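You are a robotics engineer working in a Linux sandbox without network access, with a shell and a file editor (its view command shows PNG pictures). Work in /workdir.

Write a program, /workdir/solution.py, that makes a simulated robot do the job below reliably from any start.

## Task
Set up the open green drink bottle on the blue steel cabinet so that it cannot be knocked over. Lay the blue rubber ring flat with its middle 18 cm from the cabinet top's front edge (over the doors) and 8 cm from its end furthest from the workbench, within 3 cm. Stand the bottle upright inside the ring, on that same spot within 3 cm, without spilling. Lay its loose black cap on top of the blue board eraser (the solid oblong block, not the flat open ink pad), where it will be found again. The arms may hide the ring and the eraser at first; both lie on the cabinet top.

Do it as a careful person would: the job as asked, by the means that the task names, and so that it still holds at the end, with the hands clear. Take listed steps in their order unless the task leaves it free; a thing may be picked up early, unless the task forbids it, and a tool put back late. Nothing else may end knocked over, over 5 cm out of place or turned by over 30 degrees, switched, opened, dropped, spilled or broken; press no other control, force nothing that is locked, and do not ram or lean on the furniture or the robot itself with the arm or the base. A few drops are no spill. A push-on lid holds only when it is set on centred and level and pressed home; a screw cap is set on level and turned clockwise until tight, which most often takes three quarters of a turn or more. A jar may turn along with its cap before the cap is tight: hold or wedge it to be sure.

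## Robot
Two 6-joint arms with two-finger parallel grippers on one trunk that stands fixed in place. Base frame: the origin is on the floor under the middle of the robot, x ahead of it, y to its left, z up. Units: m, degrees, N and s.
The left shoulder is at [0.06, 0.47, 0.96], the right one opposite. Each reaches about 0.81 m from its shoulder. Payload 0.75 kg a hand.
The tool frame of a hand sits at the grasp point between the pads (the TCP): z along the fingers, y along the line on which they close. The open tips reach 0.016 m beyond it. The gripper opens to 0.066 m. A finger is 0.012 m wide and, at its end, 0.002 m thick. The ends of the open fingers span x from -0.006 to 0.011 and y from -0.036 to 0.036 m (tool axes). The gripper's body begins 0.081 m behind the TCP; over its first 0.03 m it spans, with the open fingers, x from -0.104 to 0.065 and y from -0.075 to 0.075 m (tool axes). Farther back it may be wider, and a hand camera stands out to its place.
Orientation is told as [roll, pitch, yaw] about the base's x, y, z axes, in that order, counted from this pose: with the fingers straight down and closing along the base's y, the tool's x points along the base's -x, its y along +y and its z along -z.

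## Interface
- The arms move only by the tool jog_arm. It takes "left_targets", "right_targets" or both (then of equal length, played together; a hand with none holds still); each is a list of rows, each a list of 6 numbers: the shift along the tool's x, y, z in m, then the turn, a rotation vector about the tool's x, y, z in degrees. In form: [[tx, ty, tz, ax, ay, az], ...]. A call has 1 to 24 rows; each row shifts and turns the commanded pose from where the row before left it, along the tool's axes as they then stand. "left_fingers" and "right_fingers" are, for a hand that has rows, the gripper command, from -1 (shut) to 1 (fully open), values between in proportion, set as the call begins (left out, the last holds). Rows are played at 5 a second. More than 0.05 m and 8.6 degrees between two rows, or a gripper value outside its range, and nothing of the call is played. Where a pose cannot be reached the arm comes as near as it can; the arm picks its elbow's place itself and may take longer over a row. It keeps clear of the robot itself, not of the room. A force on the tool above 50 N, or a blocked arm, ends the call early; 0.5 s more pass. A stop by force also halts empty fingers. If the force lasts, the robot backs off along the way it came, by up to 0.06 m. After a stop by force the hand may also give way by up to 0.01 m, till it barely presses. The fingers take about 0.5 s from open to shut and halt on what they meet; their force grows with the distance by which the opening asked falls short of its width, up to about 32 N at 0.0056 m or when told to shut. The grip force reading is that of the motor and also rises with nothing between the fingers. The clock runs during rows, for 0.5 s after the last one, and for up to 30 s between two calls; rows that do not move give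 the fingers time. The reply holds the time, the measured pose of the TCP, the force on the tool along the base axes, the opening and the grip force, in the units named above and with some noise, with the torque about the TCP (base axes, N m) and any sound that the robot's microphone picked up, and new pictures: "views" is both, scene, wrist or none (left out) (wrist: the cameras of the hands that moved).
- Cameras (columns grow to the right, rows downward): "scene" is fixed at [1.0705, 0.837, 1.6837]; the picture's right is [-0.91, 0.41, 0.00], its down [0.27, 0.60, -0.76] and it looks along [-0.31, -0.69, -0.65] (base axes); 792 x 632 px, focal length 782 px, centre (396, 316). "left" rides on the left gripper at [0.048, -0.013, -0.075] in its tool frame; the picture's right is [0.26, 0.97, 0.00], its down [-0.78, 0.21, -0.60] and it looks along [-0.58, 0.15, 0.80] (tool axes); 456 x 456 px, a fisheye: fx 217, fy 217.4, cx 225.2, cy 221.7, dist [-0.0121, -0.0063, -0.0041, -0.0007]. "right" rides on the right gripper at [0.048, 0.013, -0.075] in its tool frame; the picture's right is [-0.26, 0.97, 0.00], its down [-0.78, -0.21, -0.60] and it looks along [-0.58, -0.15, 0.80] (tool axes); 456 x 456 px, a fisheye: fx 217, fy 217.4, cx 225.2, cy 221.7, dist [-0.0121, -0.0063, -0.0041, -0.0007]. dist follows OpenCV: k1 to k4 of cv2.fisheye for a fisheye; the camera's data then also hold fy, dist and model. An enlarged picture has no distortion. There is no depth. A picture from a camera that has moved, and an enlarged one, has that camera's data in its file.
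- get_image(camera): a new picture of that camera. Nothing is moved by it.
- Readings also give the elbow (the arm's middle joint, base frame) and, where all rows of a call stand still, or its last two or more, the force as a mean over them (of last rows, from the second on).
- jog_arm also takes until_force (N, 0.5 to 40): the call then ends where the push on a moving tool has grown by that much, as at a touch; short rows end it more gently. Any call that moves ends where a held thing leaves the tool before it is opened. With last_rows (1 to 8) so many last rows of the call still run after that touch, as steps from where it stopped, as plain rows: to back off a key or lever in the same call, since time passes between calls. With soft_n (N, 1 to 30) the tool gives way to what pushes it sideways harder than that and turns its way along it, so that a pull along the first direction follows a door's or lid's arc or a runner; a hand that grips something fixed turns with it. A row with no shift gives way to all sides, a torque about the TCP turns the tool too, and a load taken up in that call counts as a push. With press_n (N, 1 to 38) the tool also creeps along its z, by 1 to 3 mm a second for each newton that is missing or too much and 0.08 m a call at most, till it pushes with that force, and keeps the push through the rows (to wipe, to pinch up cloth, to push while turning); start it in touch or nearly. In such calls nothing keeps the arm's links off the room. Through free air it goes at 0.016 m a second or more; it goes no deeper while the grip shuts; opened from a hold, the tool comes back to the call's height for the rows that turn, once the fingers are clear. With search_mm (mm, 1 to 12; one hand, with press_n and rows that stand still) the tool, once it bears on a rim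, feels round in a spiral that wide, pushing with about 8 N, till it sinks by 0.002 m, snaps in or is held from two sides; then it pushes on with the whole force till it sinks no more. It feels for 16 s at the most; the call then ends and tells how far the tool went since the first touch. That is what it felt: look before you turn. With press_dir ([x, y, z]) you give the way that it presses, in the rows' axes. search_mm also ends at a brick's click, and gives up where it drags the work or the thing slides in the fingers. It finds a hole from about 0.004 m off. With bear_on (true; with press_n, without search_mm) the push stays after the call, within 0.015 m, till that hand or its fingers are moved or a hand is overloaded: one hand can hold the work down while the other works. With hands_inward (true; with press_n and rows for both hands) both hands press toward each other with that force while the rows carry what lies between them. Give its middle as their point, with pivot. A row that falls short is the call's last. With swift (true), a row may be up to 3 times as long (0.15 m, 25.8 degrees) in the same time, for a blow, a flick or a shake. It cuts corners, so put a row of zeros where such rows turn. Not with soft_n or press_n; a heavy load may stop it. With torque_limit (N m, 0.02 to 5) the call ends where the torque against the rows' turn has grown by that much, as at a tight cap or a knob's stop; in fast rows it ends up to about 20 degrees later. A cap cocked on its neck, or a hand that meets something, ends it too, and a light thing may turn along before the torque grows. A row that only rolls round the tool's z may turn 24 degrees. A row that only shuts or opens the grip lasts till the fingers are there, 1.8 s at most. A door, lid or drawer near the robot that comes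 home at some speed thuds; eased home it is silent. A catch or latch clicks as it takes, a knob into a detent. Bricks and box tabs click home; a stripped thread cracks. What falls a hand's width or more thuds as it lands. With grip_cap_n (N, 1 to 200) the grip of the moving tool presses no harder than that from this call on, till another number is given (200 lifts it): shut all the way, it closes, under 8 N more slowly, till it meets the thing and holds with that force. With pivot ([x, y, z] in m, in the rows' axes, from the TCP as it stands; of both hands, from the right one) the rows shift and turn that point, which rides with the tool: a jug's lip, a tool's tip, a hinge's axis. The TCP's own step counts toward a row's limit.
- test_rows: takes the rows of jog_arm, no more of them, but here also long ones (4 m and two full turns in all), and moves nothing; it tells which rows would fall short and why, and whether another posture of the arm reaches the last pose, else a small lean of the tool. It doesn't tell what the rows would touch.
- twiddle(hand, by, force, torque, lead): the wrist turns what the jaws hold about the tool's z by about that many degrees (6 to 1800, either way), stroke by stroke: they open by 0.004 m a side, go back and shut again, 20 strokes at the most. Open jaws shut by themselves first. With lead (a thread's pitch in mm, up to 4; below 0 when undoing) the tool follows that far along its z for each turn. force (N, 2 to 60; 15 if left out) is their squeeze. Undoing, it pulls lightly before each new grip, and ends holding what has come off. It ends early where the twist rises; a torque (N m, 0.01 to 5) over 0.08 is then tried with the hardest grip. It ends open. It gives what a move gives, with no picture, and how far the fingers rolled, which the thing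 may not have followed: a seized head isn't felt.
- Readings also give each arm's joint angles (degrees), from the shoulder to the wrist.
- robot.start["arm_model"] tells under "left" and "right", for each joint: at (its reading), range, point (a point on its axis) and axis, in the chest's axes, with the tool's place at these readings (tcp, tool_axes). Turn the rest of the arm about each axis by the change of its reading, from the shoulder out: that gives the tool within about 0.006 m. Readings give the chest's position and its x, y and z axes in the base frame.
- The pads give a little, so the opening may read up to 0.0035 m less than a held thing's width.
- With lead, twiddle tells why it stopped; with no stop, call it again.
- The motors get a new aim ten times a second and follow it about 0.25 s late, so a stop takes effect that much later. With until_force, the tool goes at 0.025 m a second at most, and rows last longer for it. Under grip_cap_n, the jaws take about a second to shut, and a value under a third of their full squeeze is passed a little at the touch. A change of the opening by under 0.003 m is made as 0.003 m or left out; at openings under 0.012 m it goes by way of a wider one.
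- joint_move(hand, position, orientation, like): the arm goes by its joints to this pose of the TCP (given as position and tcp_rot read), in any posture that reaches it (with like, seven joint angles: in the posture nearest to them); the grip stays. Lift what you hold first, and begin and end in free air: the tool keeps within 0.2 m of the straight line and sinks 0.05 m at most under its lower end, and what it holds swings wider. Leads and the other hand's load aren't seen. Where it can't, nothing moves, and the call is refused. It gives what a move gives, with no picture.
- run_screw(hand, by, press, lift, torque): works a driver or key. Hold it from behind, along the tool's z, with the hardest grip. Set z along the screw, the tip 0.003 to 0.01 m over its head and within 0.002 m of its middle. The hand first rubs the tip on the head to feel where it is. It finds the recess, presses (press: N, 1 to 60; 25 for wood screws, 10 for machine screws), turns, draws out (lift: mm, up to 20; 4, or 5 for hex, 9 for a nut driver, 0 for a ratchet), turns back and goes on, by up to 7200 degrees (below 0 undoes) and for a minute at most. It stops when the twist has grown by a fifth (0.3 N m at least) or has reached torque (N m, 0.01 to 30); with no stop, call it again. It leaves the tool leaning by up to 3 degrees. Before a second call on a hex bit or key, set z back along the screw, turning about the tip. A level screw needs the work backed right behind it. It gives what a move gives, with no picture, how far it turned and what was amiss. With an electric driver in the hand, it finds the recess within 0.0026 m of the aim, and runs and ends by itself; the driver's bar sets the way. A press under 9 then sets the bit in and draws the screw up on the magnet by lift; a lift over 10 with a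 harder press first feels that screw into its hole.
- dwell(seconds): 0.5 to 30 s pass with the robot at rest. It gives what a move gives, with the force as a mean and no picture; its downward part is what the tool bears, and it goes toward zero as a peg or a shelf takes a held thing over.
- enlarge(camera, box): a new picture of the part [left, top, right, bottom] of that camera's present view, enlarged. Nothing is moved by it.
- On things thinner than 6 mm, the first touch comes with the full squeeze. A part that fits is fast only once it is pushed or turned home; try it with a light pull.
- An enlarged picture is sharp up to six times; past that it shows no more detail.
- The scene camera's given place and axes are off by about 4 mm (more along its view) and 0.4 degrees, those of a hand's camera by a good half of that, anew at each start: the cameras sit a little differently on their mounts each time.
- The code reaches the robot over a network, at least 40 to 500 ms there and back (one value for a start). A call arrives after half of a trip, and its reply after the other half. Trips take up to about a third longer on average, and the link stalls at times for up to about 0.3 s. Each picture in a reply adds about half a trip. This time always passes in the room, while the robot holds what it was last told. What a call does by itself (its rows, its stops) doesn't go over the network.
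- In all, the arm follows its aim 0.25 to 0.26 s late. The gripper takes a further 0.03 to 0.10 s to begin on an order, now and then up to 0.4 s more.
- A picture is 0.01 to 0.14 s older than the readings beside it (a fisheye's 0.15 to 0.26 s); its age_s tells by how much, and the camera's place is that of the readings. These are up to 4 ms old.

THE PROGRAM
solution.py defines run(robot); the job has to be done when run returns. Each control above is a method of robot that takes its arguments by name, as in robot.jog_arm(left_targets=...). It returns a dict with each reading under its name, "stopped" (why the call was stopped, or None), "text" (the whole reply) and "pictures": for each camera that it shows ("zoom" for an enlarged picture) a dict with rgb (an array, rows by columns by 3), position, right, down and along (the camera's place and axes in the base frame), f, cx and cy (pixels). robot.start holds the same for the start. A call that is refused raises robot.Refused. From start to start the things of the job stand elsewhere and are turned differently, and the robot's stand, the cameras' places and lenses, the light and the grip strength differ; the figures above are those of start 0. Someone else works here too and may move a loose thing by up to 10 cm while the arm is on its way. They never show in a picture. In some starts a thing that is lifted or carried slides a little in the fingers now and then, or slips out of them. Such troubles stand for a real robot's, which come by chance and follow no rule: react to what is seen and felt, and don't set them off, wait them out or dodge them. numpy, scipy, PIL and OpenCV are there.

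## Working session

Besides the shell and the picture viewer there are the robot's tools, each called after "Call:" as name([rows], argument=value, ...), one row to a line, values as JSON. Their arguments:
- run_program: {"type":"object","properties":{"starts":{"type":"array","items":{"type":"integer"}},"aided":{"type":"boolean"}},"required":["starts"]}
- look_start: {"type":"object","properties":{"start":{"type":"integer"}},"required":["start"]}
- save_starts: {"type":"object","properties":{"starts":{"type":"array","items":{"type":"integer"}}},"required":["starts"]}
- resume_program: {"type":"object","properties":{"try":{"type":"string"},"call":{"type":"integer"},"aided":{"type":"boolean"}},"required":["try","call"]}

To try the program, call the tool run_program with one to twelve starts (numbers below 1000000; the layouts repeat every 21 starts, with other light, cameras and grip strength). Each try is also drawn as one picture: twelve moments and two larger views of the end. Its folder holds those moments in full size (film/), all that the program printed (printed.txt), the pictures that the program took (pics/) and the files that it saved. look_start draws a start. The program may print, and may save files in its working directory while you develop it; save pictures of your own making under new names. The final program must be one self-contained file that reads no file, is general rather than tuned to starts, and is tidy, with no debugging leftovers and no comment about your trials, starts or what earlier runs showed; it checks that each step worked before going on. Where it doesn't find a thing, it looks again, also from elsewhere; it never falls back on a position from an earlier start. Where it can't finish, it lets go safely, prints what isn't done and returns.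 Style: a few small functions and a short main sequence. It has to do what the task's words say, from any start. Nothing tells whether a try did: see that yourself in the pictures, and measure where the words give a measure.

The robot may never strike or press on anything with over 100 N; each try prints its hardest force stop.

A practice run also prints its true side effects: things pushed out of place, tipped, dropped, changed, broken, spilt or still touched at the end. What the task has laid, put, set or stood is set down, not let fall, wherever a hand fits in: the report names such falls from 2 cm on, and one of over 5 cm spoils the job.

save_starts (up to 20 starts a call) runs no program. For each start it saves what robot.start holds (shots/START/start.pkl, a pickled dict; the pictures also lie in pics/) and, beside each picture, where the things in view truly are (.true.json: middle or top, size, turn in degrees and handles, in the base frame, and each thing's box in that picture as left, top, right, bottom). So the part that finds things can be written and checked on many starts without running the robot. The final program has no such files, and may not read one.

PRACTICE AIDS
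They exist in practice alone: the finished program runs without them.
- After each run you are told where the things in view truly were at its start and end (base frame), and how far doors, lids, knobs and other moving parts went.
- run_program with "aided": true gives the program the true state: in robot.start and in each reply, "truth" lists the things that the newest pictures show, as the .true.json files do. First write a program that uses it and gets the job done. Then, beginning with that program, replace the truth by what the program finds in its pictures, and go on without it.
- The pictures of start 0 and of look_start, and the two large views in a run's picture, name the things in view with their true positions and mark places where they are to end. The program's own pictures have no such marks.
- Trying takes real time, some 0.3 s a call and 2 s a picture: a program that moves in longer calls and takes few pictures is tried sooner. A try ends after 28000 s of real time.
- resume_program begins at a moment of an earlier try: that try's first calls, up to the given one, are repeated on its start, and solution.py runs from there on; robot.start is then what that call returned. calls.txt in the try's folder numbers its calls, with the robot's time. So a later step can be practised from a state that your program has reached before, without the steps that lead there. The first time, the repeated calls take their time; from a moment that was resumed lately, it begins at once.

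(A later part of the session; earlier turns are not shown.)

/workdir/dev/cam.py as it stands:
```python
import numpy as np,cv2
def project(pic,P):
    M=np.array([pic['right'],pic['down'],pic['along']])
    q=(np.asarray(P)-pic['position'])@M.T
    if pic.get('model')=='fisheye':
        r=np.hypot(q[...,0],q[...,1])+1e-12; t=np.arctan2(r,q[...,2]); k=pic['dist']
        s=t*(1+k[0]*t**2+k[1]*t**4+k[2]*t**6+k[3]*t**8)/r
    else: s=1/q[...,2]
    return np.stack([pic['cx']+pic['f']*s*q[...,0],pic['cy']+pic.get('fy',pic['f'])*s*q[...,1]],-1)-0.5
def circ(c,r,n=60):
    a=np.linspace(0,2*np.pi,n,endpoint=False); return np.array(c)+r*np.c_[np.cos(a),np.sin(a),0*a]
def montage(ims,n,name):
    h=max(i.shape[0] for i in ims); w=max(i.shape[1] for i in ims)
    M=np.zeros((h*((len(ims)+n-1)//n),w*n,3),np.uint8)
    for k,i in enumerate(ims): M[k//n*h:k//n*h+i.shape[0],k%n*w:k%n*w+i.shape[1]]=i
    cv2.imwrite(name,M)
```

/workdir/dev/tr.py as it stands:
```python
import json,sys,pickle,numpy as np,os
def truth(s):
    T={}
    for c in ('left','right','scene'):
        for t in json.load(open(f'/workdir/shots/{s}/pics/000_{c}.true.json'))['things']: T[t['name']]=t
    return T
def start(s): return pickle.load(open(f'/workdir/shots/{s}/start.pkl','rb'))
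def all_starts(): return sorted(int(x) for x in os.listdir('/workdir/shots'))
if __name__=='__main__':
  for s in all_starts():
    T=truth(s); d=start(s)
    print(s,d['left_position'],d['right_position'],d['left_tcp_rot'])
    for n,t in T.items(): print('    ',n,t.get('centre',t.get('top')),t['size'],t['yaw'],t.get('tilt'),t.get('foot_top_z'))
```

```bash
cd /workdir/dev && cat src/c_arm.py
```

```text
# ---------------------------------------------------------------- the arms

LINK, WRIST = 0.303, 0.2  # the length of the upper arm and of the forearm, and from the wrist to the TCP
SHOULDER_LAG, ELBOW_LAG = 4.4, 0.7  # in degrees; the shoulder's is for each metre of reach
FINGERS_DOWN = np.diag([-1.0, 1.0, -1.0])
LEVEL_TILT = 96
# Spheres (x, y, z, radius) that cover the hand, and corners round one open finger, in the tool frame.
HAND_SPHERES = np.array([
    (3, 35, 5, 12), (3, -35, 5, 12), (2, 45, -20, 20), (2, -45, -20, 20), (0, 50, -55, 28), (0, -50, -55, 28),
    (0, 50, -95, 30), (0, -50, -95, 30), (0, 0, -100, 40), (42, 0, -90, 28), (-75, 0, -100, 35),
    (0, 0, -150, 40), (0, 0, -200, 45)]) / 1000
FINGER_HULL = np.array([(-1.4, 33, 16), (8.1, 33, 16), (8.1, 36.4, 16), (-27, 40, -60), (27, 70, -55),
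                        (0, 70, -80), (-27, 40, -80)]) / 1000
STILL = [0.0] * 6
RANDOM = np.random.default_rng(0)


def hand_axes(heading, tilt):
    """Tool axes with the fingers tilted from straight down toward a heading, and closing along a level line."""
    return turn(UP * heading) @ turn([0, -tilt, 0]) @ FINGERS_DOWN


def is_level(pose):
    return pose.axes[2, 2] > -0.3


def stand_off(pose, back, up):
    return pose.moved(UP * up - unit(level(pose.axes[:, 2])) * back)


def way_through(start, poses, pace):
    """Poses along straight lines from a start through the given ones, at most `pace` metres apart."""
    way = []
    for last, goal in zip([start, *poses], poses):
        length = max(apart(goal.place, last.place), np.linalg.norm(turn_vector(goal.axes @ last.axes.T)) / 200)
        way += [last.toward(goal, share) for share in np.linspace(0, 1, 2 + int(length / pace))[1:]]
    return way


class Arm:
    """One arm. Its true pose in the scene is its reading with a shift and a twist, which its camera finds."""

    def __init__(self, robot, side):
        self.robot, self.side, self.reading = robot, side, robot.start
        self.shoulder = np.add(robot.start["chest position"], robot.start["arm_model"][side]["point"][1])
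        self.shift, self.twist = np.zeros(3), np.eye(3)
        self.mount = None  # where the hand's camera sees the fingers, in the tool frame
        self.held = None  # a gripped thing, and the pose of the hand when it was there
        self.taken_from = None
        self.restart(self.read_pose())

    def restart(self, aim):
        """Begin anew from a commanded pose."""
        self.aim = self.target = aim
        self.raising, self.sag, self.droop = np.zeros(2), np.zeros(3), 0.0

    def read_pose(self):
        rotation = Rotation.from_euler("xyz", self.reading[f"{self.side}_tcp_rot"], degrees=True)
        return Thing(FINGERS, self.reading[f"{self.side}_position"], rotation.as_matrix() @ FINGERS_DOWN)

    def pose(self):
        read = self.read_pose()
        return Thing(FINGERS, read.place + self.shift, read.axes @ self.twist)

    def as_read(self, pose):
        return Thing(FINGERS, pose.place - self.shift, pose.axes @ self.twist.T)

    def correct(self, true_pose):
        read = self.read_pose()
        self.shift, self.twist = true_pose.place - read.place, read.axes.T @ true_pose.axes

    def gap(self):
        return self.reading[f"{self.side}_finger_gap"]

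    def load(self, pose=None):
        """The gripped thing, with the hand as it stands or at a given pose."""
        return self.held[0].carried(self.held[1], pose or self.pose())

    def heading(self, point):
        return np.degrees(np.arctan2(*(point - self.shoulder)[1::-1]))

    def home(self, level_hand):
        """The drawn-back pose for a level hand, or for one that points down."""
        heading = -65 * np.sign(self.shoulder[1])
        place = self.shoulder + turn(UP * heading) @ [0.40 if level_hand else 0.29, 0, 0.2]
        return Thing(FINGERS, place + self.shift, hand_axes(heading, LEVEL_TILT if level_hand else 10) @ self.twist)

    def joints(self, pose):
        """The places of the wrist and of the raised elbow for a pose."""
        span = pose.at(-WRIST) - self.shoulder
        raised = unit(np.cross(span, np.cross(UP, span))) * np.sqrt(max(LINK ** 2 - span @ span / 4, 0))
        return self.shoulder + span, self.shoulder + span / 2 + raised

    def lifts(self, pose):
        """The angles by which the shoulder and the elbow are turned upward for a pose."""
        span = pose.at(-WRIST) - self.shoulder
        fold = np.arccos(min(np.linalg.norm(span) / (2 * LINK), 1))
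        return np.degrees([np.arcsin(unit(span)[2]) + fold, -2 * fold])

    def with_lead(self, pose):
        """The command for a pose: friction holds back the elbow and the shoulder while they raise the arm."""
        wrist, elbow = self.joints(pose)
        axis = unit(np.cross(wrist - self.shoulder, UP))
        leads = self.raising * [SHOULDER_LAG * np.linalg.norm(level(pose.at(-WRIST / 2) - self.shoulder)), ELBOW_LAG]
        for centre, lead in ((elbow, leads[1]), (self.shoulder, leads[0])):
            pose = pose.carried(Thing(None, centre), Thing(None, centre, turn(axis * lead)))
        return pose

    def send(self, rows, fingers=None, **options):
        if fingers is not None:
            options[f"{self.side}_fingers"] = fingers
        self.reading = self.robot.jog_arm(**{f"{self.side}_targets": rows}, **options)
        trace(self, rows)  #DEV
        if self.reading["stopped"]:
            self.restart(self.read_pose())
            raise Trouble(f"the {self.side} arm was stopped: {self.reading['stopped']}")

    def jog(self, poses, pace):
        """Move through poses in straight lines, by at most `pace` metres a row."""
        aims, targets = [], [self.as_read(pose).moved(self.sag, pose.axes[:, 1] * self.droop) for pose in poses]
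        for pose in way_through(self.target, targets, pace):
            before = self.raising
            self.raising = np.clip(before + (self.lifts(pose) - self.lifts(self.target)) / 0.2, 0, 1)
            if np.abs(self.raising - before).max() > 0.3:
                aims.append(self.with_lead(self.target))
            aims.append(self.with_lead(pose))
            self.target = pose
        way = [self.aim, *way_through(self.aim, aims, 0.04)]
        rows = [np.r_[a.local(b.place), turn_vector(a.axes.T @ b.axes)].tolist() for a, b in zip(way, way[1:])]
        self.aim = way[-1]
        for first in range(0, len(rows), 23):
            self.send(rows[first:first + 23] + [STILL])

    def swing(self, pose):
        """Go to a pose in line with the arm by its joints, so that the wrist may pass its straight position."""
        goal = self.as_read(pose)
        angles = Rotation.from_matrix(goal.axes @ FINGERS_DOWN).as_euler("xyz", degrees=True)
        like = [self.reading[f"{self.side}_joint angles"][0], 0, 0, 90, 0, -25 if is_level(pose) else 90, 0]
        self.reading = self.robot.joint_move(hand=self.side, position=goal.place.tolist(),
                                             orientation=angles.tolist(), like=like)
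        trace(self, [], (goal.place, goal.axes))  #DEV
        arrived = not self.reading["stopped"] and apart(self.read_pose().place, goal.place) < 0.04
        self.restart(goal if arrived else self.read_pose())
        if not arrived:
            raise Trouble(f"the {self.side} arm did not get to its pose")

    def ease(self, goal, tolerance, stride=0.02):
        """Go slowly and straight to a pose, and make up for the sag that the readings show after each stride."""
        way = way_through(self.pose(), [goal], stride)
        for number, pose in enumerate(way + [goal] * 3, 1):
            self.jog([pose], 0.008)
            miss = pose.place - self.pose().place
            self.sag = np.clip(self.sag + 0.6 * miss, -0.018, 0.018)
            self.droop = np.clip(self.droop + 0.6 * turn_vector(self.pose().axes.T @ pose.axes)[1], -5, 5)
            if number >= len(way) and np.linalg.norm(miss) < tolerance:
                break

    def lower(self, goal, beyond):
        """Go down to a pose and a little beyond it, which the soft joints turn into a light touch."""
        self.ease(goal.moved(UP * 0.008), 0.003)
        self.jog([goal.moved(UP * -beyond)], 0.002)

    def shut(self, force):
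        self.send([STILL] * 6, -1, grip_cap_n=force)

    def open(self, share=1.0):
        self.held = None
        self.send([STILL] * 3, 2 * share - 1)

    def view(self):
        """A new picture from the hand's camera, placed in the scene, without the hand and its load."""
        view, read = View(self.robot.get_image(camera=self.side)["pictures"][self.side]), self.read_pose()
        rows, columns = np.indices(view.valid.shape)
        view.valid *= np.hypot(columns - view.data["cx"], rows - view.data["cy"]) < view.data["f"] * 1.03
        if self.mount is None and self.gap() > 0.065:
            fingers = best_fit(view, search(view, [read], 0.001, grid(0.001, 0.008, 0.008, 0.008)),
                               [0.003] * 3 + [0.1] * 3, 0.002)
            log('mount', read.local(fingers.place) * 1e3, '%.2f' % fingers.support)  #DEV
            if fingers.support > 0.7:
                self.mount = read.local(fingers.place)
        fingers = read if self.mount is None else read.moved(read.axes @ self.mount)
        camera = Thing(None, view.eye, view.axes).carried(fingers, self.pose())
        view.eye, view.axes = camera.place, camera.axes
        for side in (1, -1):
            view.blank(self.pose().placed((FINGER_HULL - [0, 0.033 - self.gap() / 2, 0]) * [1, side, 1]))
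        if self.held:
            view.blank(self.load().placed(self.load().shape.mesh.reshape(-1, 3)))
        return view

    def strain(self, pose):
        """How awkward a pose is, from 0 up; about 1 at the end of the reach or where the wrist would flip."""
        read = self.as_read(pose)
        wrist, elbow = self.joints(read)
        stretch = max(0, np.linalg.norm(wrist - self.shoulder) - 0.575) / 0.028
        if is_level(pose):
            return stretch ** 4
        side = unit(np.cross(UP, wrist - self.shoulder))
        down, aside = read.axes[:, 2] @ np.cross(side, unit(wrist - elbow)), abs(read.axes[:, 2] @ side)
        bend = np.hypot(down, aside) if down > 0 else aside + down
        return stretch ** 4 + (max(0, 0.35 - bend) / 0.25) ** 4

    def spheres(self, pose):
        """The centres and radii of spheres that cover the forearm, the hand and its load."""
        wrist, elbow = self.joints(pose)
        load = self.load(pose).placed(self.held[0].shape.mesh[::4, ::3].reshape(-1, 3)) if self.held else wrist[None]
        return (np.vstack([pose.placed(HAND_SPHERES[:, :3]), np.linspace(wrist, elbow, 6), load]),
                np.r_[HAND_SPHERES[:, 3], np.full(6, 0.04), np.zeros(len(load))])


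def pose_cost(scene, arm, poses, skip=()):
    """For each pose, how awkward it is and how near it comes to things; from about 1 on it will not do."""
    centres, radii = zip(*map(arm.spheres, poses))
    crowding = np.maximum(1 - scene.clearance(np.array(centres), radii[0], skip), 0)
    return 1.5 * (crowding ** 2).sum(-1) + [arm.strain(pose) for pose in poses]


def travel(scene, arm, goal):
    """Move the hand to a pose by a short way that keeps clear of things; a load is kept low."""
    start, ways = arm.pose(), []
    for aside in grid(0.05, 0.15, 0.15, 0):
        for rise in (0, 0.02, 0.04, 0.08, 0.14, 0.2, 0.26):
            floor = [-9, -9, min(start.place[2], goal.place[2]) + rise]
            corners = np.array([start.place, *np.maximum([start.place, goal.place] + aside, floor), goal.place])
            lengths = np.cumsum(np.linalg.norm(np.diff(corners, axis=0), axis=1)) + 1e-6
            ways.append((lengths[-1] + (2 * rise if arm.held else 0), corners, np.r_[0, lengths] / lengths[-1]))
    best, least = None, np.inf
    for length, corners, shares in sorted(ways, key=lambda way: way[0]):
        if length > least:
            break
        poses = [Thing(FINGERS, [np.interp(share, shares, column) for column in corners.T],
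                       start.toward(goal, share).axes) for share in np.r_[shares[1:], np.linspace(0, 1, 22)[1:-1]]]
        cost = length * (1 + 20 * pose_cost(scene, arm, poses[3:]).mean())
        if cost < least:
            best, least = poses[:3], cost
            worst = pose_cost(scene, arm, poses).max()  #DEV
    log('travel', arm.side, *[scene.top.local(p.place) * 1e3 for p in [start] + best], 'worst %.2f' % worst)  #DEV
    arm.jog(best, 0.015 if arm.held else 0.025)


def bend_wrist(scene, arm, level_hand):
    """Change between the level hand and the one that points down. The wrist passes its straight position."""
    if is_level(arm.pose()) != level_hand:
        travel(scene, arm, Thing(FINGERS, arm.home(True).place, arm.home(not level_hand).axes))
        arm.swing(Thing(FINGERS, arm.home(True).place, arm.home(level_hand).axes))


def pose_errors(hand, point, doubt, count):
    """Rows of shifts and rotations at a point that stem from likely errors of a hand's pose; its roll errs most."""
    rotations = RANDOM.normal(size=(count, 3)) * [60, 60, 140] * doubt @ hand.axes.T
    shifts = RANDOM.normal(size=(count, 3)) * 0.3 * doubt
    return shifts + np.cross(np.radians(rotations), point - hand.place), rotations


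def sightings(view, hand, thing, doubt):
    """Fits of a thing in a hand's picture, found by trying out errors of the hand's pose from coarse to fine."""
    pixel = view.pixel_size(thing.middle())
    for match in search(view, [thing], 225 * doubt * pixel, *pose_errors(hand, thing.place, doubt, 25000), count=8):
        for finer in (doubt / 2.5, doubt / 6):
            match, = search(view, [match], 250 * finer * pixel, *pose_errors(hand, thing.place, finer, 4000))
        yield fit(view, match, [0.015] * 3 + [2] * 3, 5 * pixel)


def locate(scene, arm, known, doubt, needed):
    """Correct the hand's pose by sighting a known thing and its surroundings. False if they do not fit."""
    view, hand, others = arm.view(), arm.pose(), scene.others(known.shape)
    keep('locate', view, scene, known.shape, doubt, is_level(hand), hand.place, hand.axes)  #DEV
    around = [] if is_level(hand) else [thing for thing in (*others, scene.top) if thing is not known]
    group = Thing(Group([known, *around]), known.place)
    found = clearest(sightings(view, hand, group, doubt), needed + 0.2)
    seen = fit(view, known.carried(group, found), [0.004] * 3 + [0.1] * 3, 0.002, others)
    located = min(seen.support, found.support) > needed
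    log('locate', arm.side, known.shape.name[:6], 'moved', (seen.middle() - known.middle()) * 1e3, turn_vector(seen.axes @ known.axes.T), 'sup %.2f %.2f' % (found.support, seen.support)); snap(view, [found, seen])  #DEV
    if located:
        # A round thing by itself does not show a turn about its axis.
        spin = 0 if around else turn_vector(seen.axes @ known.axes.T)[2]
        arm.correct(hand.carried(seen.moved(0, seen.axes[:, 2] * -spin), known))
        log('   shift', arm.shift * 1e3, 'twist', turn_vector(arm.twist))  #DEV
    return located
```

```bash
cd /workdir/dev && cat src/d_task.py; cat src/z_dev.py; cat build.py; cat rep.py
```

```text
# ---------------------------------------------------------------- taking and setting down

GRIP_WIDTHS = {RING: (0.008, 0.03), BOTTLE: (0.046, 0.063), CAP: (0.052, 0.063)}
CARRY_HEIGHT = 0.038
LOOK_SPOTS = {"right": np.array([-0.24, -0.05, 0.0]), "left": np.array([-0.12, 0.05, 0.0])}  # on the cabinet top
GRIP_FORCES = {RING: 25, BOTTLE: 200, CAP: 15}
LOOK_OUTS = {RING: [(0.05, 0.06), (0.012, 0.028)], BOTTLE: [(0.11, 0.02), (0.052, 0.006), (0.022, 0.002)],
             CAP: [(0.05, 0.06), (0.035, 0.018)]}  # how far back from the grip, and how far above it


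def grasps(arm, thing, tilt, side):
    """Poses, from various headings, in which the hand holds the ring by its tube or the cap across its rim."""
    aside, tip_height = (0.052 * side, 0.002) if thing.shape is RING else (0.0, 0.003)
    poses = []
    for swing in range(-40, 41, 5):
        axes = hand_axes(arm.heading(thing.place) + swing, tilt)
        tip = axes @ [0.008, 0, 0.016]
        pad = level(axes @ [0.004, 0, 0.009])
        poses.append(Thing(FINGERS, thing.place + axes[:, 1] * aside - pad + UP * (tip_height - tip[2]), axes))
    return poses


def easiest_grasp(scene, arm, thing, tilt, side):
    """The cost and pose of the easiest of a thing's grasps, with room to come and go."""
    options, skip = grasps(arm, thing, tilt, side), [thing.shape, TOP]
    under = [ERASER] if scene.top.local(thing.place)[2] > 0.015 else []
    costs = pose_cost(scene, arm, options, skip + under) + np.linspace(-0.3, 0.3, len(options)) ** 2
    costs += pose_cost(scene, arm, [stand_off(pose, 0.05, 0.03) for pose in options], skip) / 2
    return costs.min(), options[costs.argmin()]


def plan_low_move(scene, arms, thing, goal):
    """The cost, arm and poses of the easiest way to take the ring or the cap from its place to a goal."""
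    plans = []
    for arm, tilt, side in product(arms, range(30, 58, 3), (1, -1) if thing.shape is RING else (0,)):
        costs, poses = zip(*(easiest_grasp(scene, arm, end, tilt, side) for end in (thing, goal)))
        plans.append((sum(costs) + (max(0, tilt - 42) / 22) ** 2, arm, *poses))
    cost, arm, grasp, release = min(plans, key=lambda plan: plan[0]); log('plan', thing.shape.name, arm.side, '%.2f' % cost, *[np.array([np.degrees(np.arccos(-p.axes[2, 2])), np.degrees(np.arctan2(p.axes[1, 2], p.axes[0, 2])) - arm.heading(p.place), arm.strain(p) * 100]) for p in (grasp, release)])  #DEV
    return min(plans, key=lambda plan: plan[0])


def hook(arm, ring, tilt, side):
    """The pose in which the underside of one fingertip lies just behind the crest of the ring's near side."""
    axes = hand_axes(arm.heading(ring.place), tilt)
    ahead, slope = unit(level(axes[:, 2])), np.radians(78 - tilt)
    touch = ring.middle() - 0.052 * ahead + RING.height / 2 * (np.sin(slope) * ahead + np.cos(slope) * UP)
    return Thing(FINGERS, touch - axes @ [0.009, 0.033 * side, 0.009], axes)


def plan_pull(scene, arms, ring, goal):
    """The cost, arm and poses of the easiest way to draw the ring nearer. Steep fingers hook it best."""
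    plans = []
    for arm, swing in product(arms, range(-30, 31, 10)):
        length = np.clip(apart(ring.place, arm.shoulder) - 0.75, 0.03, 0.07)
        end = ring.moved(turn(UP * swing) @ unit(level(arm.shoulder - ring.place)) * length)
        tube = end.placed(RING.probes)
        room = scene.clearance(tube[None], 0.011, (RING, TOP)).min()
        overhang = block_distance(CABINET_BLOCK, level(scene.top.local(tube))).max()
        cost = max(1 - room, 0) + 200 * overhang + (swing / 40) ** 2 + 5 * apart(end.place, goal.place)
        for tilt, side in product(range(45, 68, 2), (1, -1)):
            poses = [hook(arm, ring, tilt, side), hook(arm, end, max(tilt - 12, 45), side)]
            plans.append((cost + pose_cost(scene, arm, poses, (RING, TOP)).sum() + (tilt - 45) / 16, arm, *poses))
    return min(plans, key=lambda plan: plan[0])


def neck_grasp(arm, bottle):
    """The pose in which a level hand holds the bottle's neck, in line with its arm."""
    axes = hand_axes(0, LEVEL_TILT)
    read = (axes @ arm.twist.T)[:, 2]
    axes = turn(UP * (arm.heading(bottle.place - arm.shift) - np.degrees(np.arctan2(read[1], read[0])))) @ axes
    return Thing(FINGERS, bottle.at(0.177) - axes @ [0.003, 0, 0.003], axes)


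def is_gripping(arm):
    least, most = GRIP_WIDTHS[arm.held[0].shape]
    return least < arm.gap() < most


def check_grip(arm):
    if not is_gripping(arm):
        raise Trouble(f"the {arm.held[0].shape.name} is not in the fingers")


def close_in(scene, arm, shape, grasp):
    """Approach a grasp by way of look-outs, where the hand locates itself. Returns the grasp as it then stands."""
    bend_wrist(scene, arm, shape is BOTTLE)
    travel(scene, arm, stand_off(grasp, *LOOK_OUTS[shape][0]))
    for number, look_out in enumerate(LOOK_OUTS[shape]):
        arm.ease(stand_off(grasp, *look_out), 0.004, 0.03)
        doubt, needed = (0.012, 0.47) if number else (0.04, 0.55)
        if scene.recheck(shape) == "moved" or not locate(scene, arm, scene.things[shape], doubt, needed):
            raise Trouble(f"the {shape.name} is no longer where it was")
        if shape is BOTTLE:
            grasp = neck_grasp(arm, scene.things[BOTTLE])
    return grasp


def take(scene, arm, shape, grasp):
    """Grip a thing and lift it a little."""
    arm.ease(close_in(scene, arm, shape, grasp), 0.002, 0.015)
    log('at grasp', grasp.local(arm.pose().place) * 1e3); peek(scene, arm, shape)  #DEV
    arm.shut(GRIP_FORCES[shape])
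    log('gap', arm.gap())  #DEV
    arm.taken_from = scene.things.pop(shape)
    arm.held = arm.taken_from, arm.pose()
    check_grip(arm)
    arm.ease(stand_off(arm.pose(), 0, 0.016), 0.005, 0.03)
    check_grip(arm)


def pull_ring(scene, arm, start, end):
    close_in(scene, arm, RING, start)
    arm.lower(start, 0.012)
    peek(scene, arm, RING)  #DEV
    arm.jog([end.moved(UP * -0.012)], 0.006)
    peek(scene, arm, RING)  #DEV
    arm.jog([end.moved(UP * 0.04)], 0.008)


def let_go(scene, arm, height=0.0):
    """Open the hand on a thing that rests at a height over the top."""
    thing = scene.rested(arm.load(), height)
    scene.things[thing.shape] = thing
    arm.open(0.6 if thing.shape is RING else 1.0)


def put_low(scene, arm, goal, release):
    """Carry the ring or the cap to a goal, with the hand turned as in `release`, and set it down."""
    release = release.moved(goal.place - arm.load(release).place)
    travel(scene, arm, stand_off(release, 0, 0.022))
    check_grip(arm)
    arm.lower(release, 0.005)
    peek(scene, arm, goal.shape)  #DEV
    let_go(scene, arm, scene.top.local(goal.place)[2])


def sight_bottle(scene, arm):
    """Measure the bottle in the hand with the scene camera."""
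    check_grip(arm)
    bottle = scene.measure(arm.load(), AFLOAT)
    log('held', bottle, 'vs expected', (bottle.place - arm.load().place) * 1e3, 'top', scene.top.local(bottle.place) * 1e3); truth(scene)  #DEV
    if bottle.support > SEEN:
        arm.held = bottle, arm.pose()


def holding_bottle(scene, arm, foot):
    """The pose of the hand, in line with its arm, that brings the bottle upright with its foot at a place."""
    sight_bottle(scene, arm)
    bottle, read = arm.load(), arm.read_pose().axes[:, 2]
    swing = arm.heading(foot - arm.shift) - np.degrees(np.arctan2(read[1], read[0]))
    righting = np.degrees(np.cross(bottle.axes[:, 2], scene.top.axes[:, 2])) * 0.6
    return arm.pose().carried(bottle, bottle.moved(foot - bottle.place, righting).moved(0, UP * swing))


def carry_bottle(scene, arm, foot):
    """Carry the bottle to a place just over the ring's height."""
    arm.ease(holding_bottle(scene, arm, scene.rested(arm.load(), CARRY_HEIGHT).place), 0.003)
    arm.jog([holding_bottle(scene, arm, foot + UP * CARRY_HEIGHT)], 0.012)


def put_bottle(scene, arm, foot):
    """Lower the bottle onto a place below it, under the scene camera's eye."""
    for height in (0.027, 0.015):
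        pose = holding_bottle(scene, arm, foot + UP * height)
        if arm.load().place[2] > foot[2] + height - 0.008:
            arm.ease(pose, 0.002)
    arm.lower(holding_bottle(scene, arm, foot), 0.007)
    sight_bottle(scene, arm)  #DEV
    let_go(scene, arm)


def put_back(scene, arm):
    """Set a thing that is still in the fingers down where it was taken from."""
    origin = arm.taken_from
    if not is_gripping(arm):
        let_go(scene, arm)
    elif origin.shape is BOTTLE:
        if apart(level(origin.place), level(arm.load().place)) > 0.015:
            carry_bottle(scene, arm, origin.place)
        put_bottle(scene, arm, origin.place)
    else:
        put_low(scene, arm, origin, arm.held[1])


def park(scene, arm):
    """Empty the hand and draw it back."""
    if arm.held:
        put_back(scene, arm)
    home = arm.home(is_level(arm.pose()))
    if scene.top is None:
        arm.swing(home)
    elif apart(home.place, arm.pose().place) > 0.04:
        if pose_cost(scene, arm, [arm.pose()])[0] > 0.2:
            arm.jog([stand_off(arm.pose(), 0.004, 0.02), stand_off(arm.pose(), 0.04, 0.045)], 0.008)
        travel(scene, arm, home)
        arm.swing(home)
    if arm.gap() < 0.065:
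        arm.open()


# ---------------------------------------------------------------- the job

def look_for(scene, arm, shape):
    """Look for a thing with a hand's camera from above the top's near part. False if it is not seen."""
    spot = scene.top.placed(LOOK_SPOTS[arm.side])
    bend_wrist(scene, arm, False)
    travel(scene, arm, stand_off(Thing(FINGERS, spot, hand_axes(arm.heading(spot), 40)), 0.2, 0.245))
    if locate(scene, arm, scene.top, 0.04, 0.65):
        view = arm.view()
        scene.note(best_fit(view, scene.sweep_top(view, shape, 5), RESTING, 0.008, scene.others(shape)), 0.65)
        snap(view, [t for t in scene.things.values() if t.shape is shape])  #DEV
    park(scene, arm)
    return shape in scene.things


def survey(scene, arms):
    """Draw the hands back and find the things, with the hands' cameras where the scene camera misses one."""
    for arm in arms:
        park(scene, arm)
    if scene.top is None:
        scene.find_top()
        scene.range_top()
    for shape in [shape for shape in (BOTTLE, ERASER, RING, CAP) if not scene.find(shape)]:
        any(look_for(scene, arm, shape) for arm in arms)
    truth(scene)  #DEV


def lay_ring(scene, arms):
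    ring, goal = scene.need(RING), Thing(RING, scene.top.placed(RING_SPOT), scene.top.axes)
    cost, arm, grasp, release = plan_low_move(scene, arms, ring, goal)
    pull_cost, *pull = plan_pull(scene, arms, ring, goal) if cost > 1 else [np.inf]
    if pull: log('pull', pull_cost, pull[0].side, 180 - pull[1].lean())  #DEV
    if pull_cost < min(cost + 0.7, 15):
        pull_ring(scene, *pull)
    elif cost < 4:
        take(scene, arm, RING, grasp)
        put_low(scene, arm, goal, release)
    else:
        raise Trouble("the ring cannot be reached")


def stand_bottle(scene, arms):
    bottle, goal = scene.need(BOTTLE), Thing(BOTTLE, scene.need(RING).place)
    arm = min(arms, key=lambda arm: round(pose_cost(
        scene, arm, [neck_grasp(arm, bottle), neck_grasp(arm, goal)], [BOTTLE]).sum()))
    take(scene, arm, BOTTLE, neck_grasp(arm, bottle))
    gripped = arm.load()
    sight_bottle(scene, arm)
    if gripped.place[2] - arm.load().place[2] > 0.008:
        raise Trouble("the bottle has slid in the fingers")
    carry_bottle(scene, arm, goal.place)
    if scene.recheck(RING) != "there":
        raise Trouble("the ring is no longer where it was")
    put_bottle(scene, arm, goal.place)


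def lay_cap(scene, arms):
    goal = Thing(CAP, scene.need(ERASER).at(ERASER.height), scene.top.axes)
    cost, arm, grasp, release = plan_low_move(scene, arms, scene.need(CAP), goal)
    if cost > 4:
        raise Trouble("the cap cannot be brought to the eraser")
    take(scene, arm, CAP, grasp)
    travel(scene, arm, stand_off(release, 0.015, 0.035))
    log('believed cap', scene.top.local(arm.load().middle()) * 1e3, 'eraser', scene.top.local(scene.things[ERASER].middle()) * 1e3); truth(scene)  #DEV
    state = scene.recheck(ERASER)
    if state == "moved" or not (locate(scene, arm, scene.things[ERASER], 0.015, 0.6) or state == "there"):
        raise Trouble("the eraser is no longer where it was")
    log('believed2 cap', scene.top.local(arm.load().middle()) * 1e3)  #DEV
    put_low(scene, arm, goal, release)


def unfinished(scene):
    """The steps that the last survey does not show as done, in their order."""
    def near(shape, place, tolerance):
        return shape in scene.things and apart(scene.things[shape].place, place) < tolerance

    things, spot = scene.things, scene.top.placed(RING_SPOT)
    inside = RING in things and near(BOTTLE, things[RING].place, 0.011)
    done = {lay_ring: near(RING, spot, 0.026 if inside else 0.016), stand_bottle: inside and near(BOTTLE, spot, 0.028),
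            lay_cap: ERASER in things and near(CAP, things[ERASER].at(ERASER.height), 0.015)}
    return [step for step in STEPS if not done[step]]


STEPS = {lay_ring: "laying the ring on its spot", stand_bottle: "standing the bottle in the ring",
         lay_cap: "laying the cap on the eraser"}


def run(robot):
    scene, arms = Scene(robot), [Arm(robot, "right"), Arm(robot, "left")]
    to_do = list(STEPS)
    for rounds_left in range(14, 0, -1):
        try:
            survey(scene, arms)
            to_do = unfinished(scene)
            if not to_do or rounds_left <= 2:
                break
            to_do[0](scene, arms)
        except (Trouble, robot.Refused) as trouble:
            print(f"Trouble: {trouble}")
            log('TROUBLE', trouble)  #DEV
    print("Not done: " + "; ".join(STEPS[step] for step in to_do) if to_do else "Done.")
np.set_printoptions(precision=1, suppress=True, linewidth=200)  #DEV
_LOG, _N, _T = [], [0], []  #DEV
def log(tag, t=None, *more):  #DEV
    if isinstance(t, Thing): t = '%s %s lean %.1f sup %.2f sc %.2f' % (getattr(t.shape, 'name', ''), t.place * 1e3, t.lean(), t.support, getattr(t, 'score', 0))  #DEV
    _LOG.append(' '.join(str(x) for x in (tag, t, *more)))  #DEV
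def trace(arm, rows, goal=None):  #DEV
    _T.append((arm.side, rows, goal, {k: v for k, v in arm.reading.items() if k.startswith(arm.side) or k in ('time_s', 'text')}, arm.held[0].shape.name if arm.held else None))  #DEV
    r = arm.reading; cmd = arm.read_pose().place - arm.target.place + arm.sag  #DEV
    _LOG.append('  . %.1f %s n%d miss %s at %s q %s F %s gap %.1f %s' % (r['time_s'], arm.side[0], len(rows), cmd * 1e3, arm.read_pose().place * 1e3, np.round(r[arm.side + '_joint angles']).astype(int), np.round(r[arm.side + '_force']).astype(int), arm.gap() * 1e3, r['stopped'] or ''))  #DEV
def snap(view, things):  #DEV
    im = view.data['rgb'][:, :, ::-1].copy(); _N[0] += 1  #DEV
    for t in things:  #DEV
        P, r, c = t.dbg[:3] if hasattr(t, 'dbg') else (lambda P: (P, np.zeros(len(P)), np.full(len(P), 9)))(t.outline(view.eye)[0])  #DEV
        for u, rr, cc in zip(view.project(P), r, c): cv2.circle(im, tuple(np.round(np.clip(u, -99, 9999)).astype(int).tolist()), 1, (0, 255, 255) if abs(rr) < 1 and cc > 3 else (0, 0, 255), -1)  #DEV
    cv2.imwrite('snap%02d.jpg' % _N[0], im); _LOG.append('   snap %d' % _N[0])  #DEV
def peek(scene, arm, shape):  #DEV
    t = arm.load() if arm.held else scene.things[shape]; snap(arm.view(), [t.moved(0)]); snap(scene.view(t), [t.moved(0)]); truth(scene)  #DEV
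def truth(scene):  #DEV
    if 'truth' not in scene.robot.start: return  #DEV
    T = {t['name']: t for t in scene.robot.get_image(camera='scene')['truth']}; tt = T['steel cabinet top']; tt = Thing(TOP, tt['top'], turn(UP * (tt['yaw'] + 180)))  #DEV
    log('   truth', *['%s %s t%s' % (n[-4:], tt.local(np.array(T[n]['centre'])) * 1e3, T[n].get('tilt')) for n in ('ball ring', 'drink bottle', 'lid', 'board eraser') if n in T])  #DEV
_K = []  #DEV
def keep(kind, view, scene, shape, *more):  #DEV
    if kind == 'locate' or shape is not BOTTLE: _K.append((kind, dict(view.data, rgb=cv2.imencode('.png', view.data['rgb'])[1]), view.eye, view.axes, cv2.imencode('.png', view.valid.astype(np.uint8))[1], {t.shape.name: (t.place, t.axes) for t in [scene.top, *scene.things.values()]}, shape.name, more))  #DEV
_run = run  #DEV
def run(robot):  #DEV
    import traceback  #DEV
    try: _run(robot)  #DEV
    except Exception: print(traceback.format_exc()[-600:]); _LOG.append(traceback.format_exc())  #DEV
    finally: __import__('pickle').dump(_K, open('keep.pkl', 'wb')); __import__('pickle').dump(_T, open('trace.pkl', 'wb')); open('log.txt', 'w').write('\n'.join(_LOG) + '\n')  #DEV
import glob,sys
s=''.join(open(f).read() for f in sorted(glob.glob('/workdir/dev/src/?_*.py')))
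open('/workdir/dev/sol.py','w').write(s)
if 'final' in sys.argv: s=''.join(l for l in s.splitlines(True) if '#DEV' not in l)
open('/workdir/solution.py','w').write(s)
compile(s,'s','exec');print(len(s.splitlines()),'lines')
import sys,glob,re,numpy as np
def nums(s): return np.array(re.findall(r'-?\d+\.?\d*(?:e[-+]\d+)?',s),float)
for d in sorted(glob.glob(f'/workdir/runs/{sys.argv[1]}_start*'),key=lambda d:int(d.split('start')[1])):
    L=open(d+'/log.txt').read().splitlines();o=[d.split('start')[1]]
    sup={}
    for l in L:
        w=l.split()
        if not w:continue
        if w[0]=='find':sup.setdefault(w[1][0],[]).append(float(w[w.index('sup')+1]))
        if w[0]=='held':sup.setdefault('h',[]).append(float(w[w.index('sup')+1]))
        if w[0]=='locate':sup.setdefault(w[2][0].upper(),[]).append(float(w[-1]));sup.setdefault('G',[]).append(float(w[-2]))
    o.append(' '.join('%s%.0f'%(k,100*min(v)) for k,v in sorted(sup.items())))
    o.append('plan '+' '.join(l.split()[2][0]+l.split()[3] for l in L if l.startswith('plan')))
    o.append('worst %.2f'%max([float(l.split()[-1]) for l in L if l.startswith('travel')]+[0]))
    0 and o.append('gap '+' '.join('%.0f'%(1e3*float(l.split()[1])) for l in L if l.startswith('gap')))
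    S=np.array([nums(l) for l in L if l.startswith('   shift')]+[[0]*6])
    o.append('sh %.0f tw %.1f'%(np.linalg.norm(S[:,:3],axis=1).max(),np.linalg.norm(S[:,3:],axis=1).max()))
    o.append('lean %.1f'%max([float(l.split('lean')[1].split()[0]) for l in L if l.startswith('held')]+[0]))
    T=[nums(re.sub(r' t\d+','',l)) for l in L if l.startswith('   truth')];T=[t.reshape(4,3) for t in T if len(t)==12]
    if T: o.append('err r%.0f b%.0f c%.0f e%.0f'%(*[np.linalg.norm(T[-1][i,:2]-[-290,40]) for i in(0,1)],np.linalg.norm(T[-1][2]-T[-1][3]-[0,0,23]),np.linalg.norm(T[-1][3]-T[0][3])))
    o.append('slid %.0f'%min([nums(l.split('expected')[1])[2] for l in L if l.startswith('held')]+[0]))
    o.append("tr %d"%sum(l.startswith("TROUBLE") for l in L))
    print(' | '.join(o))
```

```bash
cd /workdir/dev && python3 rep.py 016; ls /workdir/runs | tail -15; grep -v '^  \. ' /workdir/runs/016_start22/log.txt | grep -n -A3 -B3 'locate.*cap' | cut -c1-170 | head -90
```

```text
21 | B82 C84 E76 G68 R75 b73 c79 e96 h88 r78 | plan r0.03 l0.07 | worst 1.07 | sh 11 tw 1.5 | lean 0.4 | err r5 b4 c4 e2 | slid -2 | tr 0
22 | B80 C30 E92 G63 R64 b83 c77 e93 h78 r64 | plan r0.16 l0.01 l0.01 l0.01 l0.01 | worst 0.08 | sh 15 tw 3.2 | lean 1.1 | err r6 b6 c3 e1 | slid -0 | tr 3
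23 | B78 C86 E97 G70 R83 b81 c80 e95 h81 r70 | plan r0.01 l0.00 | worst 0.02 | sh 26 tw 6.2 | lean 1.0 | err r4 b7 c1 e1 | slid -1 | tr 0
24 | B75 C85 E88 G72 R69 b83 c78 e92 h79 r74 | plan r0.00 l0.52 | worst 0.08 | sh 16 tw 2.6 | lean 0.4 | err r4 b6 c4 e2 | slid -1 | tr 0
25 | B77 C71 E97 G67 R82 b87 c89 e81 h80 r63 | plan r0.01 l0.74 | worst 0.56 | sh 14 tw 2.8 | lean 0.5 | err r5 b4 c1 e1 | slid -1 | tr 0
26 | B70 C86 E87 G70 R62 b82 c79 e97 h77 r63 | plan r0.02 l0.00 | worst 0.03 | sh 25 tw 7.4 | lean 1.1 | err r1 b1 c2 e4 | slid -2 | tr 0
27 | B71 C86 E67 G67 R39 b86 c87 e94 h80 r63 | plan r0.01 r1.11 r0.23 l0.41 | worst 0.17 | sh 28 tw 4.5 | lean 0.9 | err r1 b1 c1 e1 | slid -1 | tr 1
28 | B70 C77 E96 G68 R80 b91 c85 e96 h83 r77 | plan r0.00 l0.20 | worst 1.57 | sh 30 tw 3.9 | lean 1.6 | err r4 b6 c5 e1 | slid -2 | tr 0
29 | B73 C85 E80 G73 R85 b88 c85 e99 h74 r70 | plan r0.02 r0.23 l0.96 | worst 0.86 | sh 24 tw 2.3 | lean 1.0 | err r4 b5 c3 e0 | slid -0 | tr 1
30 | B72 C69 E93 G66 R81 b86 c83 e92 h80 r62 | plan r0.01 l0.20 | worst 0.07 | sh 24 tw 5.4 | lean 0.6 | err r3 b3 c1 e1 | slid -2 | tr 0
31 | B81 C81 E97 G66 R22 b93 c87 e93 h87 r83 | plan r0.04 r0.04 l0.08 | worst 0.07 | sh 22 tw 5.6 | lean 0.9 | err r9 b11 c2 e2 | slid -0 | tr 1
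32 | B72 C83 E90 G73 R83 b86 c81 e93 h80 r64 | plan r0.01 l0.00 | worst 0.00 | sh 36 tw 3.4 | lean 0.8 | err r7 b6 c0 e3 | slid -0 | tr 0
015_start12
015_start22
015_start33
016_start21
016_start22
016_start23
016_start24
016_start25
016_start26
016_start27
016_start28
016_start29
016_start30
016_start31
016_start32
74-travel left [-413.   419.2  271.1] [-413.   419.2  271.1] [-203.9  234.5   80.3] [-203.9  234.5   80.3] worst 0.00
75-check cap [499.3 216.7 884. ] lean 0.5 sup 0.77 sc 0.70 [-0.  0. -0.]
76-mount [ 0.9  0.1 -0.7] 0.90
77:locate left cap moved [-10.3   1.5  -6.4] [ 1.3 -1.6 -1.5] sup 0.63 0.52
78-   snap 12
79-TROUBLE the cap is no longer where it was
80-travel left [-205.6  235.2   79. ] [-205.6  235.2   79. ] [-412.4  423.9  278. ] [-412.4  423.9  278. ] worst 0.00
--
86-plan cap left 0.01 [42.  15.1  0. ] [42.  0.  0.]
87-travel left [-411.7  424.4  276.4] [-411.7  424.4  276.4] [-231.1  230.5   80.5] [-231.1  230.5   80.5] worst 0.00
88-check cap [499.3 216.7 884. ] lean 0.5 sup 0.80 sc 0.70 [-0.  0. -0.]
89:locate left cap moved [-3.3  1.   9.8] [ 2.2 -0.6 -1.1] sup 0.74 0.89
90-   snap 13
91-   shift [ 3.6  0.4 -9.9] twist [ 1.  -0.  -2.4]
92-check cap [499.3 216.7 884. ] lean 0.5 sup 0.79 sc 0.70 [-0.  0. -0.]
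93:locate left cap moved [-9.6  1.6 -7.5] [-0.7 -0.9 -0.6] sup 0.65 0.30
94-   snap 14
95-TROUBLE the cap is no longer where it was
96-travel left [-225.   217.    38.3] [-225.   217.    38.3] [-410.   421.3  268.1] [-410.   421.3  268.1] worst 0.00
--
102-plan cap left 0.01 [42.  10.1  0.1] [42.  0.  0.]
103-travel left [-410.   420.5  266.2] [-410.   420.5  266.2] [-226.7  232.2   80.5] [-226.7  232.2   80.5] worst 0.00
104-check cap [499.3 216.7 884. ] lean 0.5 sup 0.80 sc 0.70 [-0. -0. -0.]
105:locate left cap moved [ -6.8   2.6 -11.8] [-0.5  4.4 -2.6] sup 0.66 0.31
106-   snap 15
107-TROUBLE the cap is no longer where it was
108-travel left [-227.9  233.1   78.3] [-227.9  233.1   78.3] [-410.   421.3  268.1] [-410.   421.3  268.1] worst 0.00
--
114-plan cap left 0.01 [42.  10.1  0.1] [42.  0.  0.]
115-travel left [-408.5  420.9  267.4] [-408.5  420.9  267.4] [-226.8  232.2   80.5] [-226.8  232.2   80.5] worst 0.00
116-check cap [499.3 216.7 884. ] lean 0.5 sup 0.80 sc 0.70 [ 0.  0. -0.]
117:locate left cap moved [-0.9  0.4 -0.9] [ 0.4  0.3 -0. ] sup 0.80 0.89
118-   snap 16
119-   shift [ 4.   0.4 -9.4] twist [ 1.1 -0.5 -2.5]
120-check cap [499.3 216.7 884. ] lean 0.5 sup 0.79 sc 0.70 [ 0.  0. -0.]
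121:locate left cap moved [-1.2 -0.3  0.2] [ 0.1 -0.1  0.1] sup 0.68 0.82
122-   snap 17
123-   shift [ 5.3  0.9 -9.6] twist [ 1.3 -0.4 -2.5]
124-at grasp [0.5 0.6 0.9]
```

```bash
cd /workdir/dev && cat snaps.py tail.sh kp.py; cat test_look.txt; cat test_pull.txt
```

```text
import sys,glob,cv2
from cam import montage
fs=sorted(glob.glob(f'/workdir/runs/{sys.argv[1]}/snap*.jpg'))
if len(sys.argv)>2: fs=[fs[int(a)-1] for a in sys.argv[2:]]
ims=[]
for f in fs:
    im=cv2.imread(f)
    if im.shape[1]>500: im=im[:,80:-80]
    n=456 if len(fs)<=6 else 380
    im=cv2.resize(im,(n,n),interpolation=cv2.INTER_AREA);cv2.putText(im,f[-6:-4],(5,25),0,.8,(255,255,255),2);ims.append(im)
montage(ims,min(len(ims),3 if len(ims)<=6 else 5),'/workdir/dev/a.png')
#!/bin/bash
# usage: tail.sh run pattern count
grep -v '   snap' /workdir/runs/$1/log.txt | sed -E 's/ +/ /g; s/\[ /[/g; s/ F \[[^]]*\]//' | grep -m1 -A$3 -E "$2" | cut -c1-150
import sol
from sol import *
import pickle,glob,sys,time
from cam import montage
from multiprocessing import Pool
cv2.setNumThreads(1)
for n in('log','snap','keep'):setattr(sol,n,lambda *a:None)
SH={s.name:s for s in(RING,BOTTLE,CAP,ERASER,TOP)}
def entries(run,kind=None,name=None):
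    return [e for e in pickle.load(open(f'/workdir/runs/{run}/keep.pkl','rb')) if kind in(None,e[0]) and name in(None,e[6])]
def runs(*pre): return [d.split('/')[-2] for p in pre for d in sorted(glob.glob(f'/workdir/runs/{p}*/keep.pkl'))]
def unpack(e):
    v=View(dict(e[1],rgb=cv2.imdecode(e[1]['rgb'],1)));v.eye,v.axes=e[2],e[3];v.valid=cv2.imdecode(e[4],0).astype(np.float32)
    sc=Scene.__new__(Scene);T={SH[n]:Thing(SH[n],*p) for n,p in e[5].items()};sc.top=T.pop(TOP);sc.things=T;sc.view=lambda *a:v
    return v,sc,SH[e[6]],e[7]
def draw(view,things,k=1,text=''):
    im=cv2.resize(view.data['rgb'][:,:,::-1].copy(),None,fx=k,fy=k,interpolation=cv2.INTER_AREA if k<1 else cv2.INTER_CUBIC)
    for t in things:
        if t is None or not hasattr(t,'dbg'): continue
        P,r,c,_=t.dbg;lim=max(.0008/view.pixel_size(t.middle()),2)/2.5
        for u,rr,cc in zip(view.project(P),r,c):
            cv2.circle(im,tuple(np.round((u+.5)*k-.5).astype(int)),1,(255,0,255) if cc<=3 else (0,255,255) if abs(rr)<lim else (0,0,255),-1)
    cv2.putText(im,text,(5,20),0,.6,(255,255,255),2)
    return im

import tr
def true_local(run,name):
    T=tr.truth(int(run.split('start')[1])%21);tt=T['steel cabinet top'];tt=Thing(TOP,tt['top'],turn(UP*(tt['yaw']+180)))
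    return tt.local(np.array(T[name]['centre']))*1e3
def _run(robot):
    scene, arms = Scene(robot), [Arm(robot, "right"), Arm(robot, "left")]
    survey(scene, arms)
    for arm in arms:
        for spot, tilt, back, up in (((-0.24, -0.05, 0), 30, .17, .24), ((-0.24, -0.05, 0), 40, .2, .24), ((-0.12, 0.05, 0), 40, .2, .24)):
            spot = scene.top.placed(np.array(spot))
            pose = stand_off(Thing(FINGERS, spot, hand_axes(arm.heading(spot), tilt)), back, up)
            c = pose_cost(scene, arm, [pose])[0]; log('cost', c)
            if c > .5: continue
            travel(scene, arm, pose); arm.send([STILL])
            v = arm.view(); keep('look', v, scene, RING, arm.side, arm.pose().place, arm.pose().axes); snap(v, [t.moved(0) for t in [scene.top, *scene.things.values()]])
        park(scene, arm)
def _run(robot):
    scene, arms = Scene(robot), [Arm(robot, "right"), Arm(robot, "left")]
    survey(scene, arms); arm = arms[0]
    for name, share, side, roll, press in (('shut', 0.0, 0, 0, .012), ('20mm', .3, 0, 0, .012), ('pad', 1, 1, 0, .012), ('pad-roll', 1, 1, 8, .012), ('shut hard', 0, 0, 0, .024)):
        try:
            scene.find(RING); ring = scene.things[RING]; a = hook(arm, ring, 64)
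            if side:
                f = Thing(None, a.placed(np.array([.009, 0, .009])))
                a = a.moved(a.axes[:, 1] * .033).carried(f, f.moved(0, unit(level(a.axes[:, 2])) * -roll))
            close_in(scene, arm, RING, a)
            arm.open(share); arm.lower(a, press); peek(scene, arm, RING)
            arm.jog([stand_off(a, .02, -press)], .004); arm.jog([stand_off(a, .02, .04)], .008); arm.open(); arm.jog([stand_off(a, .06, .07)], .01)
            scene.find(RING); print(name, 'd %.3f' % apart(ring.place, arm.shoulder), 'moved %.1f' % (1e3 * apart(scene.things[RING].place, ring.place)), end=' | ')
        except Trouble as t: print(t); survey(scene, arms)
```

```bash
cd /workdir/dev && python3 snaps.py 016_start22 12 13 14 15 16 17
```

```text
(no output)
```

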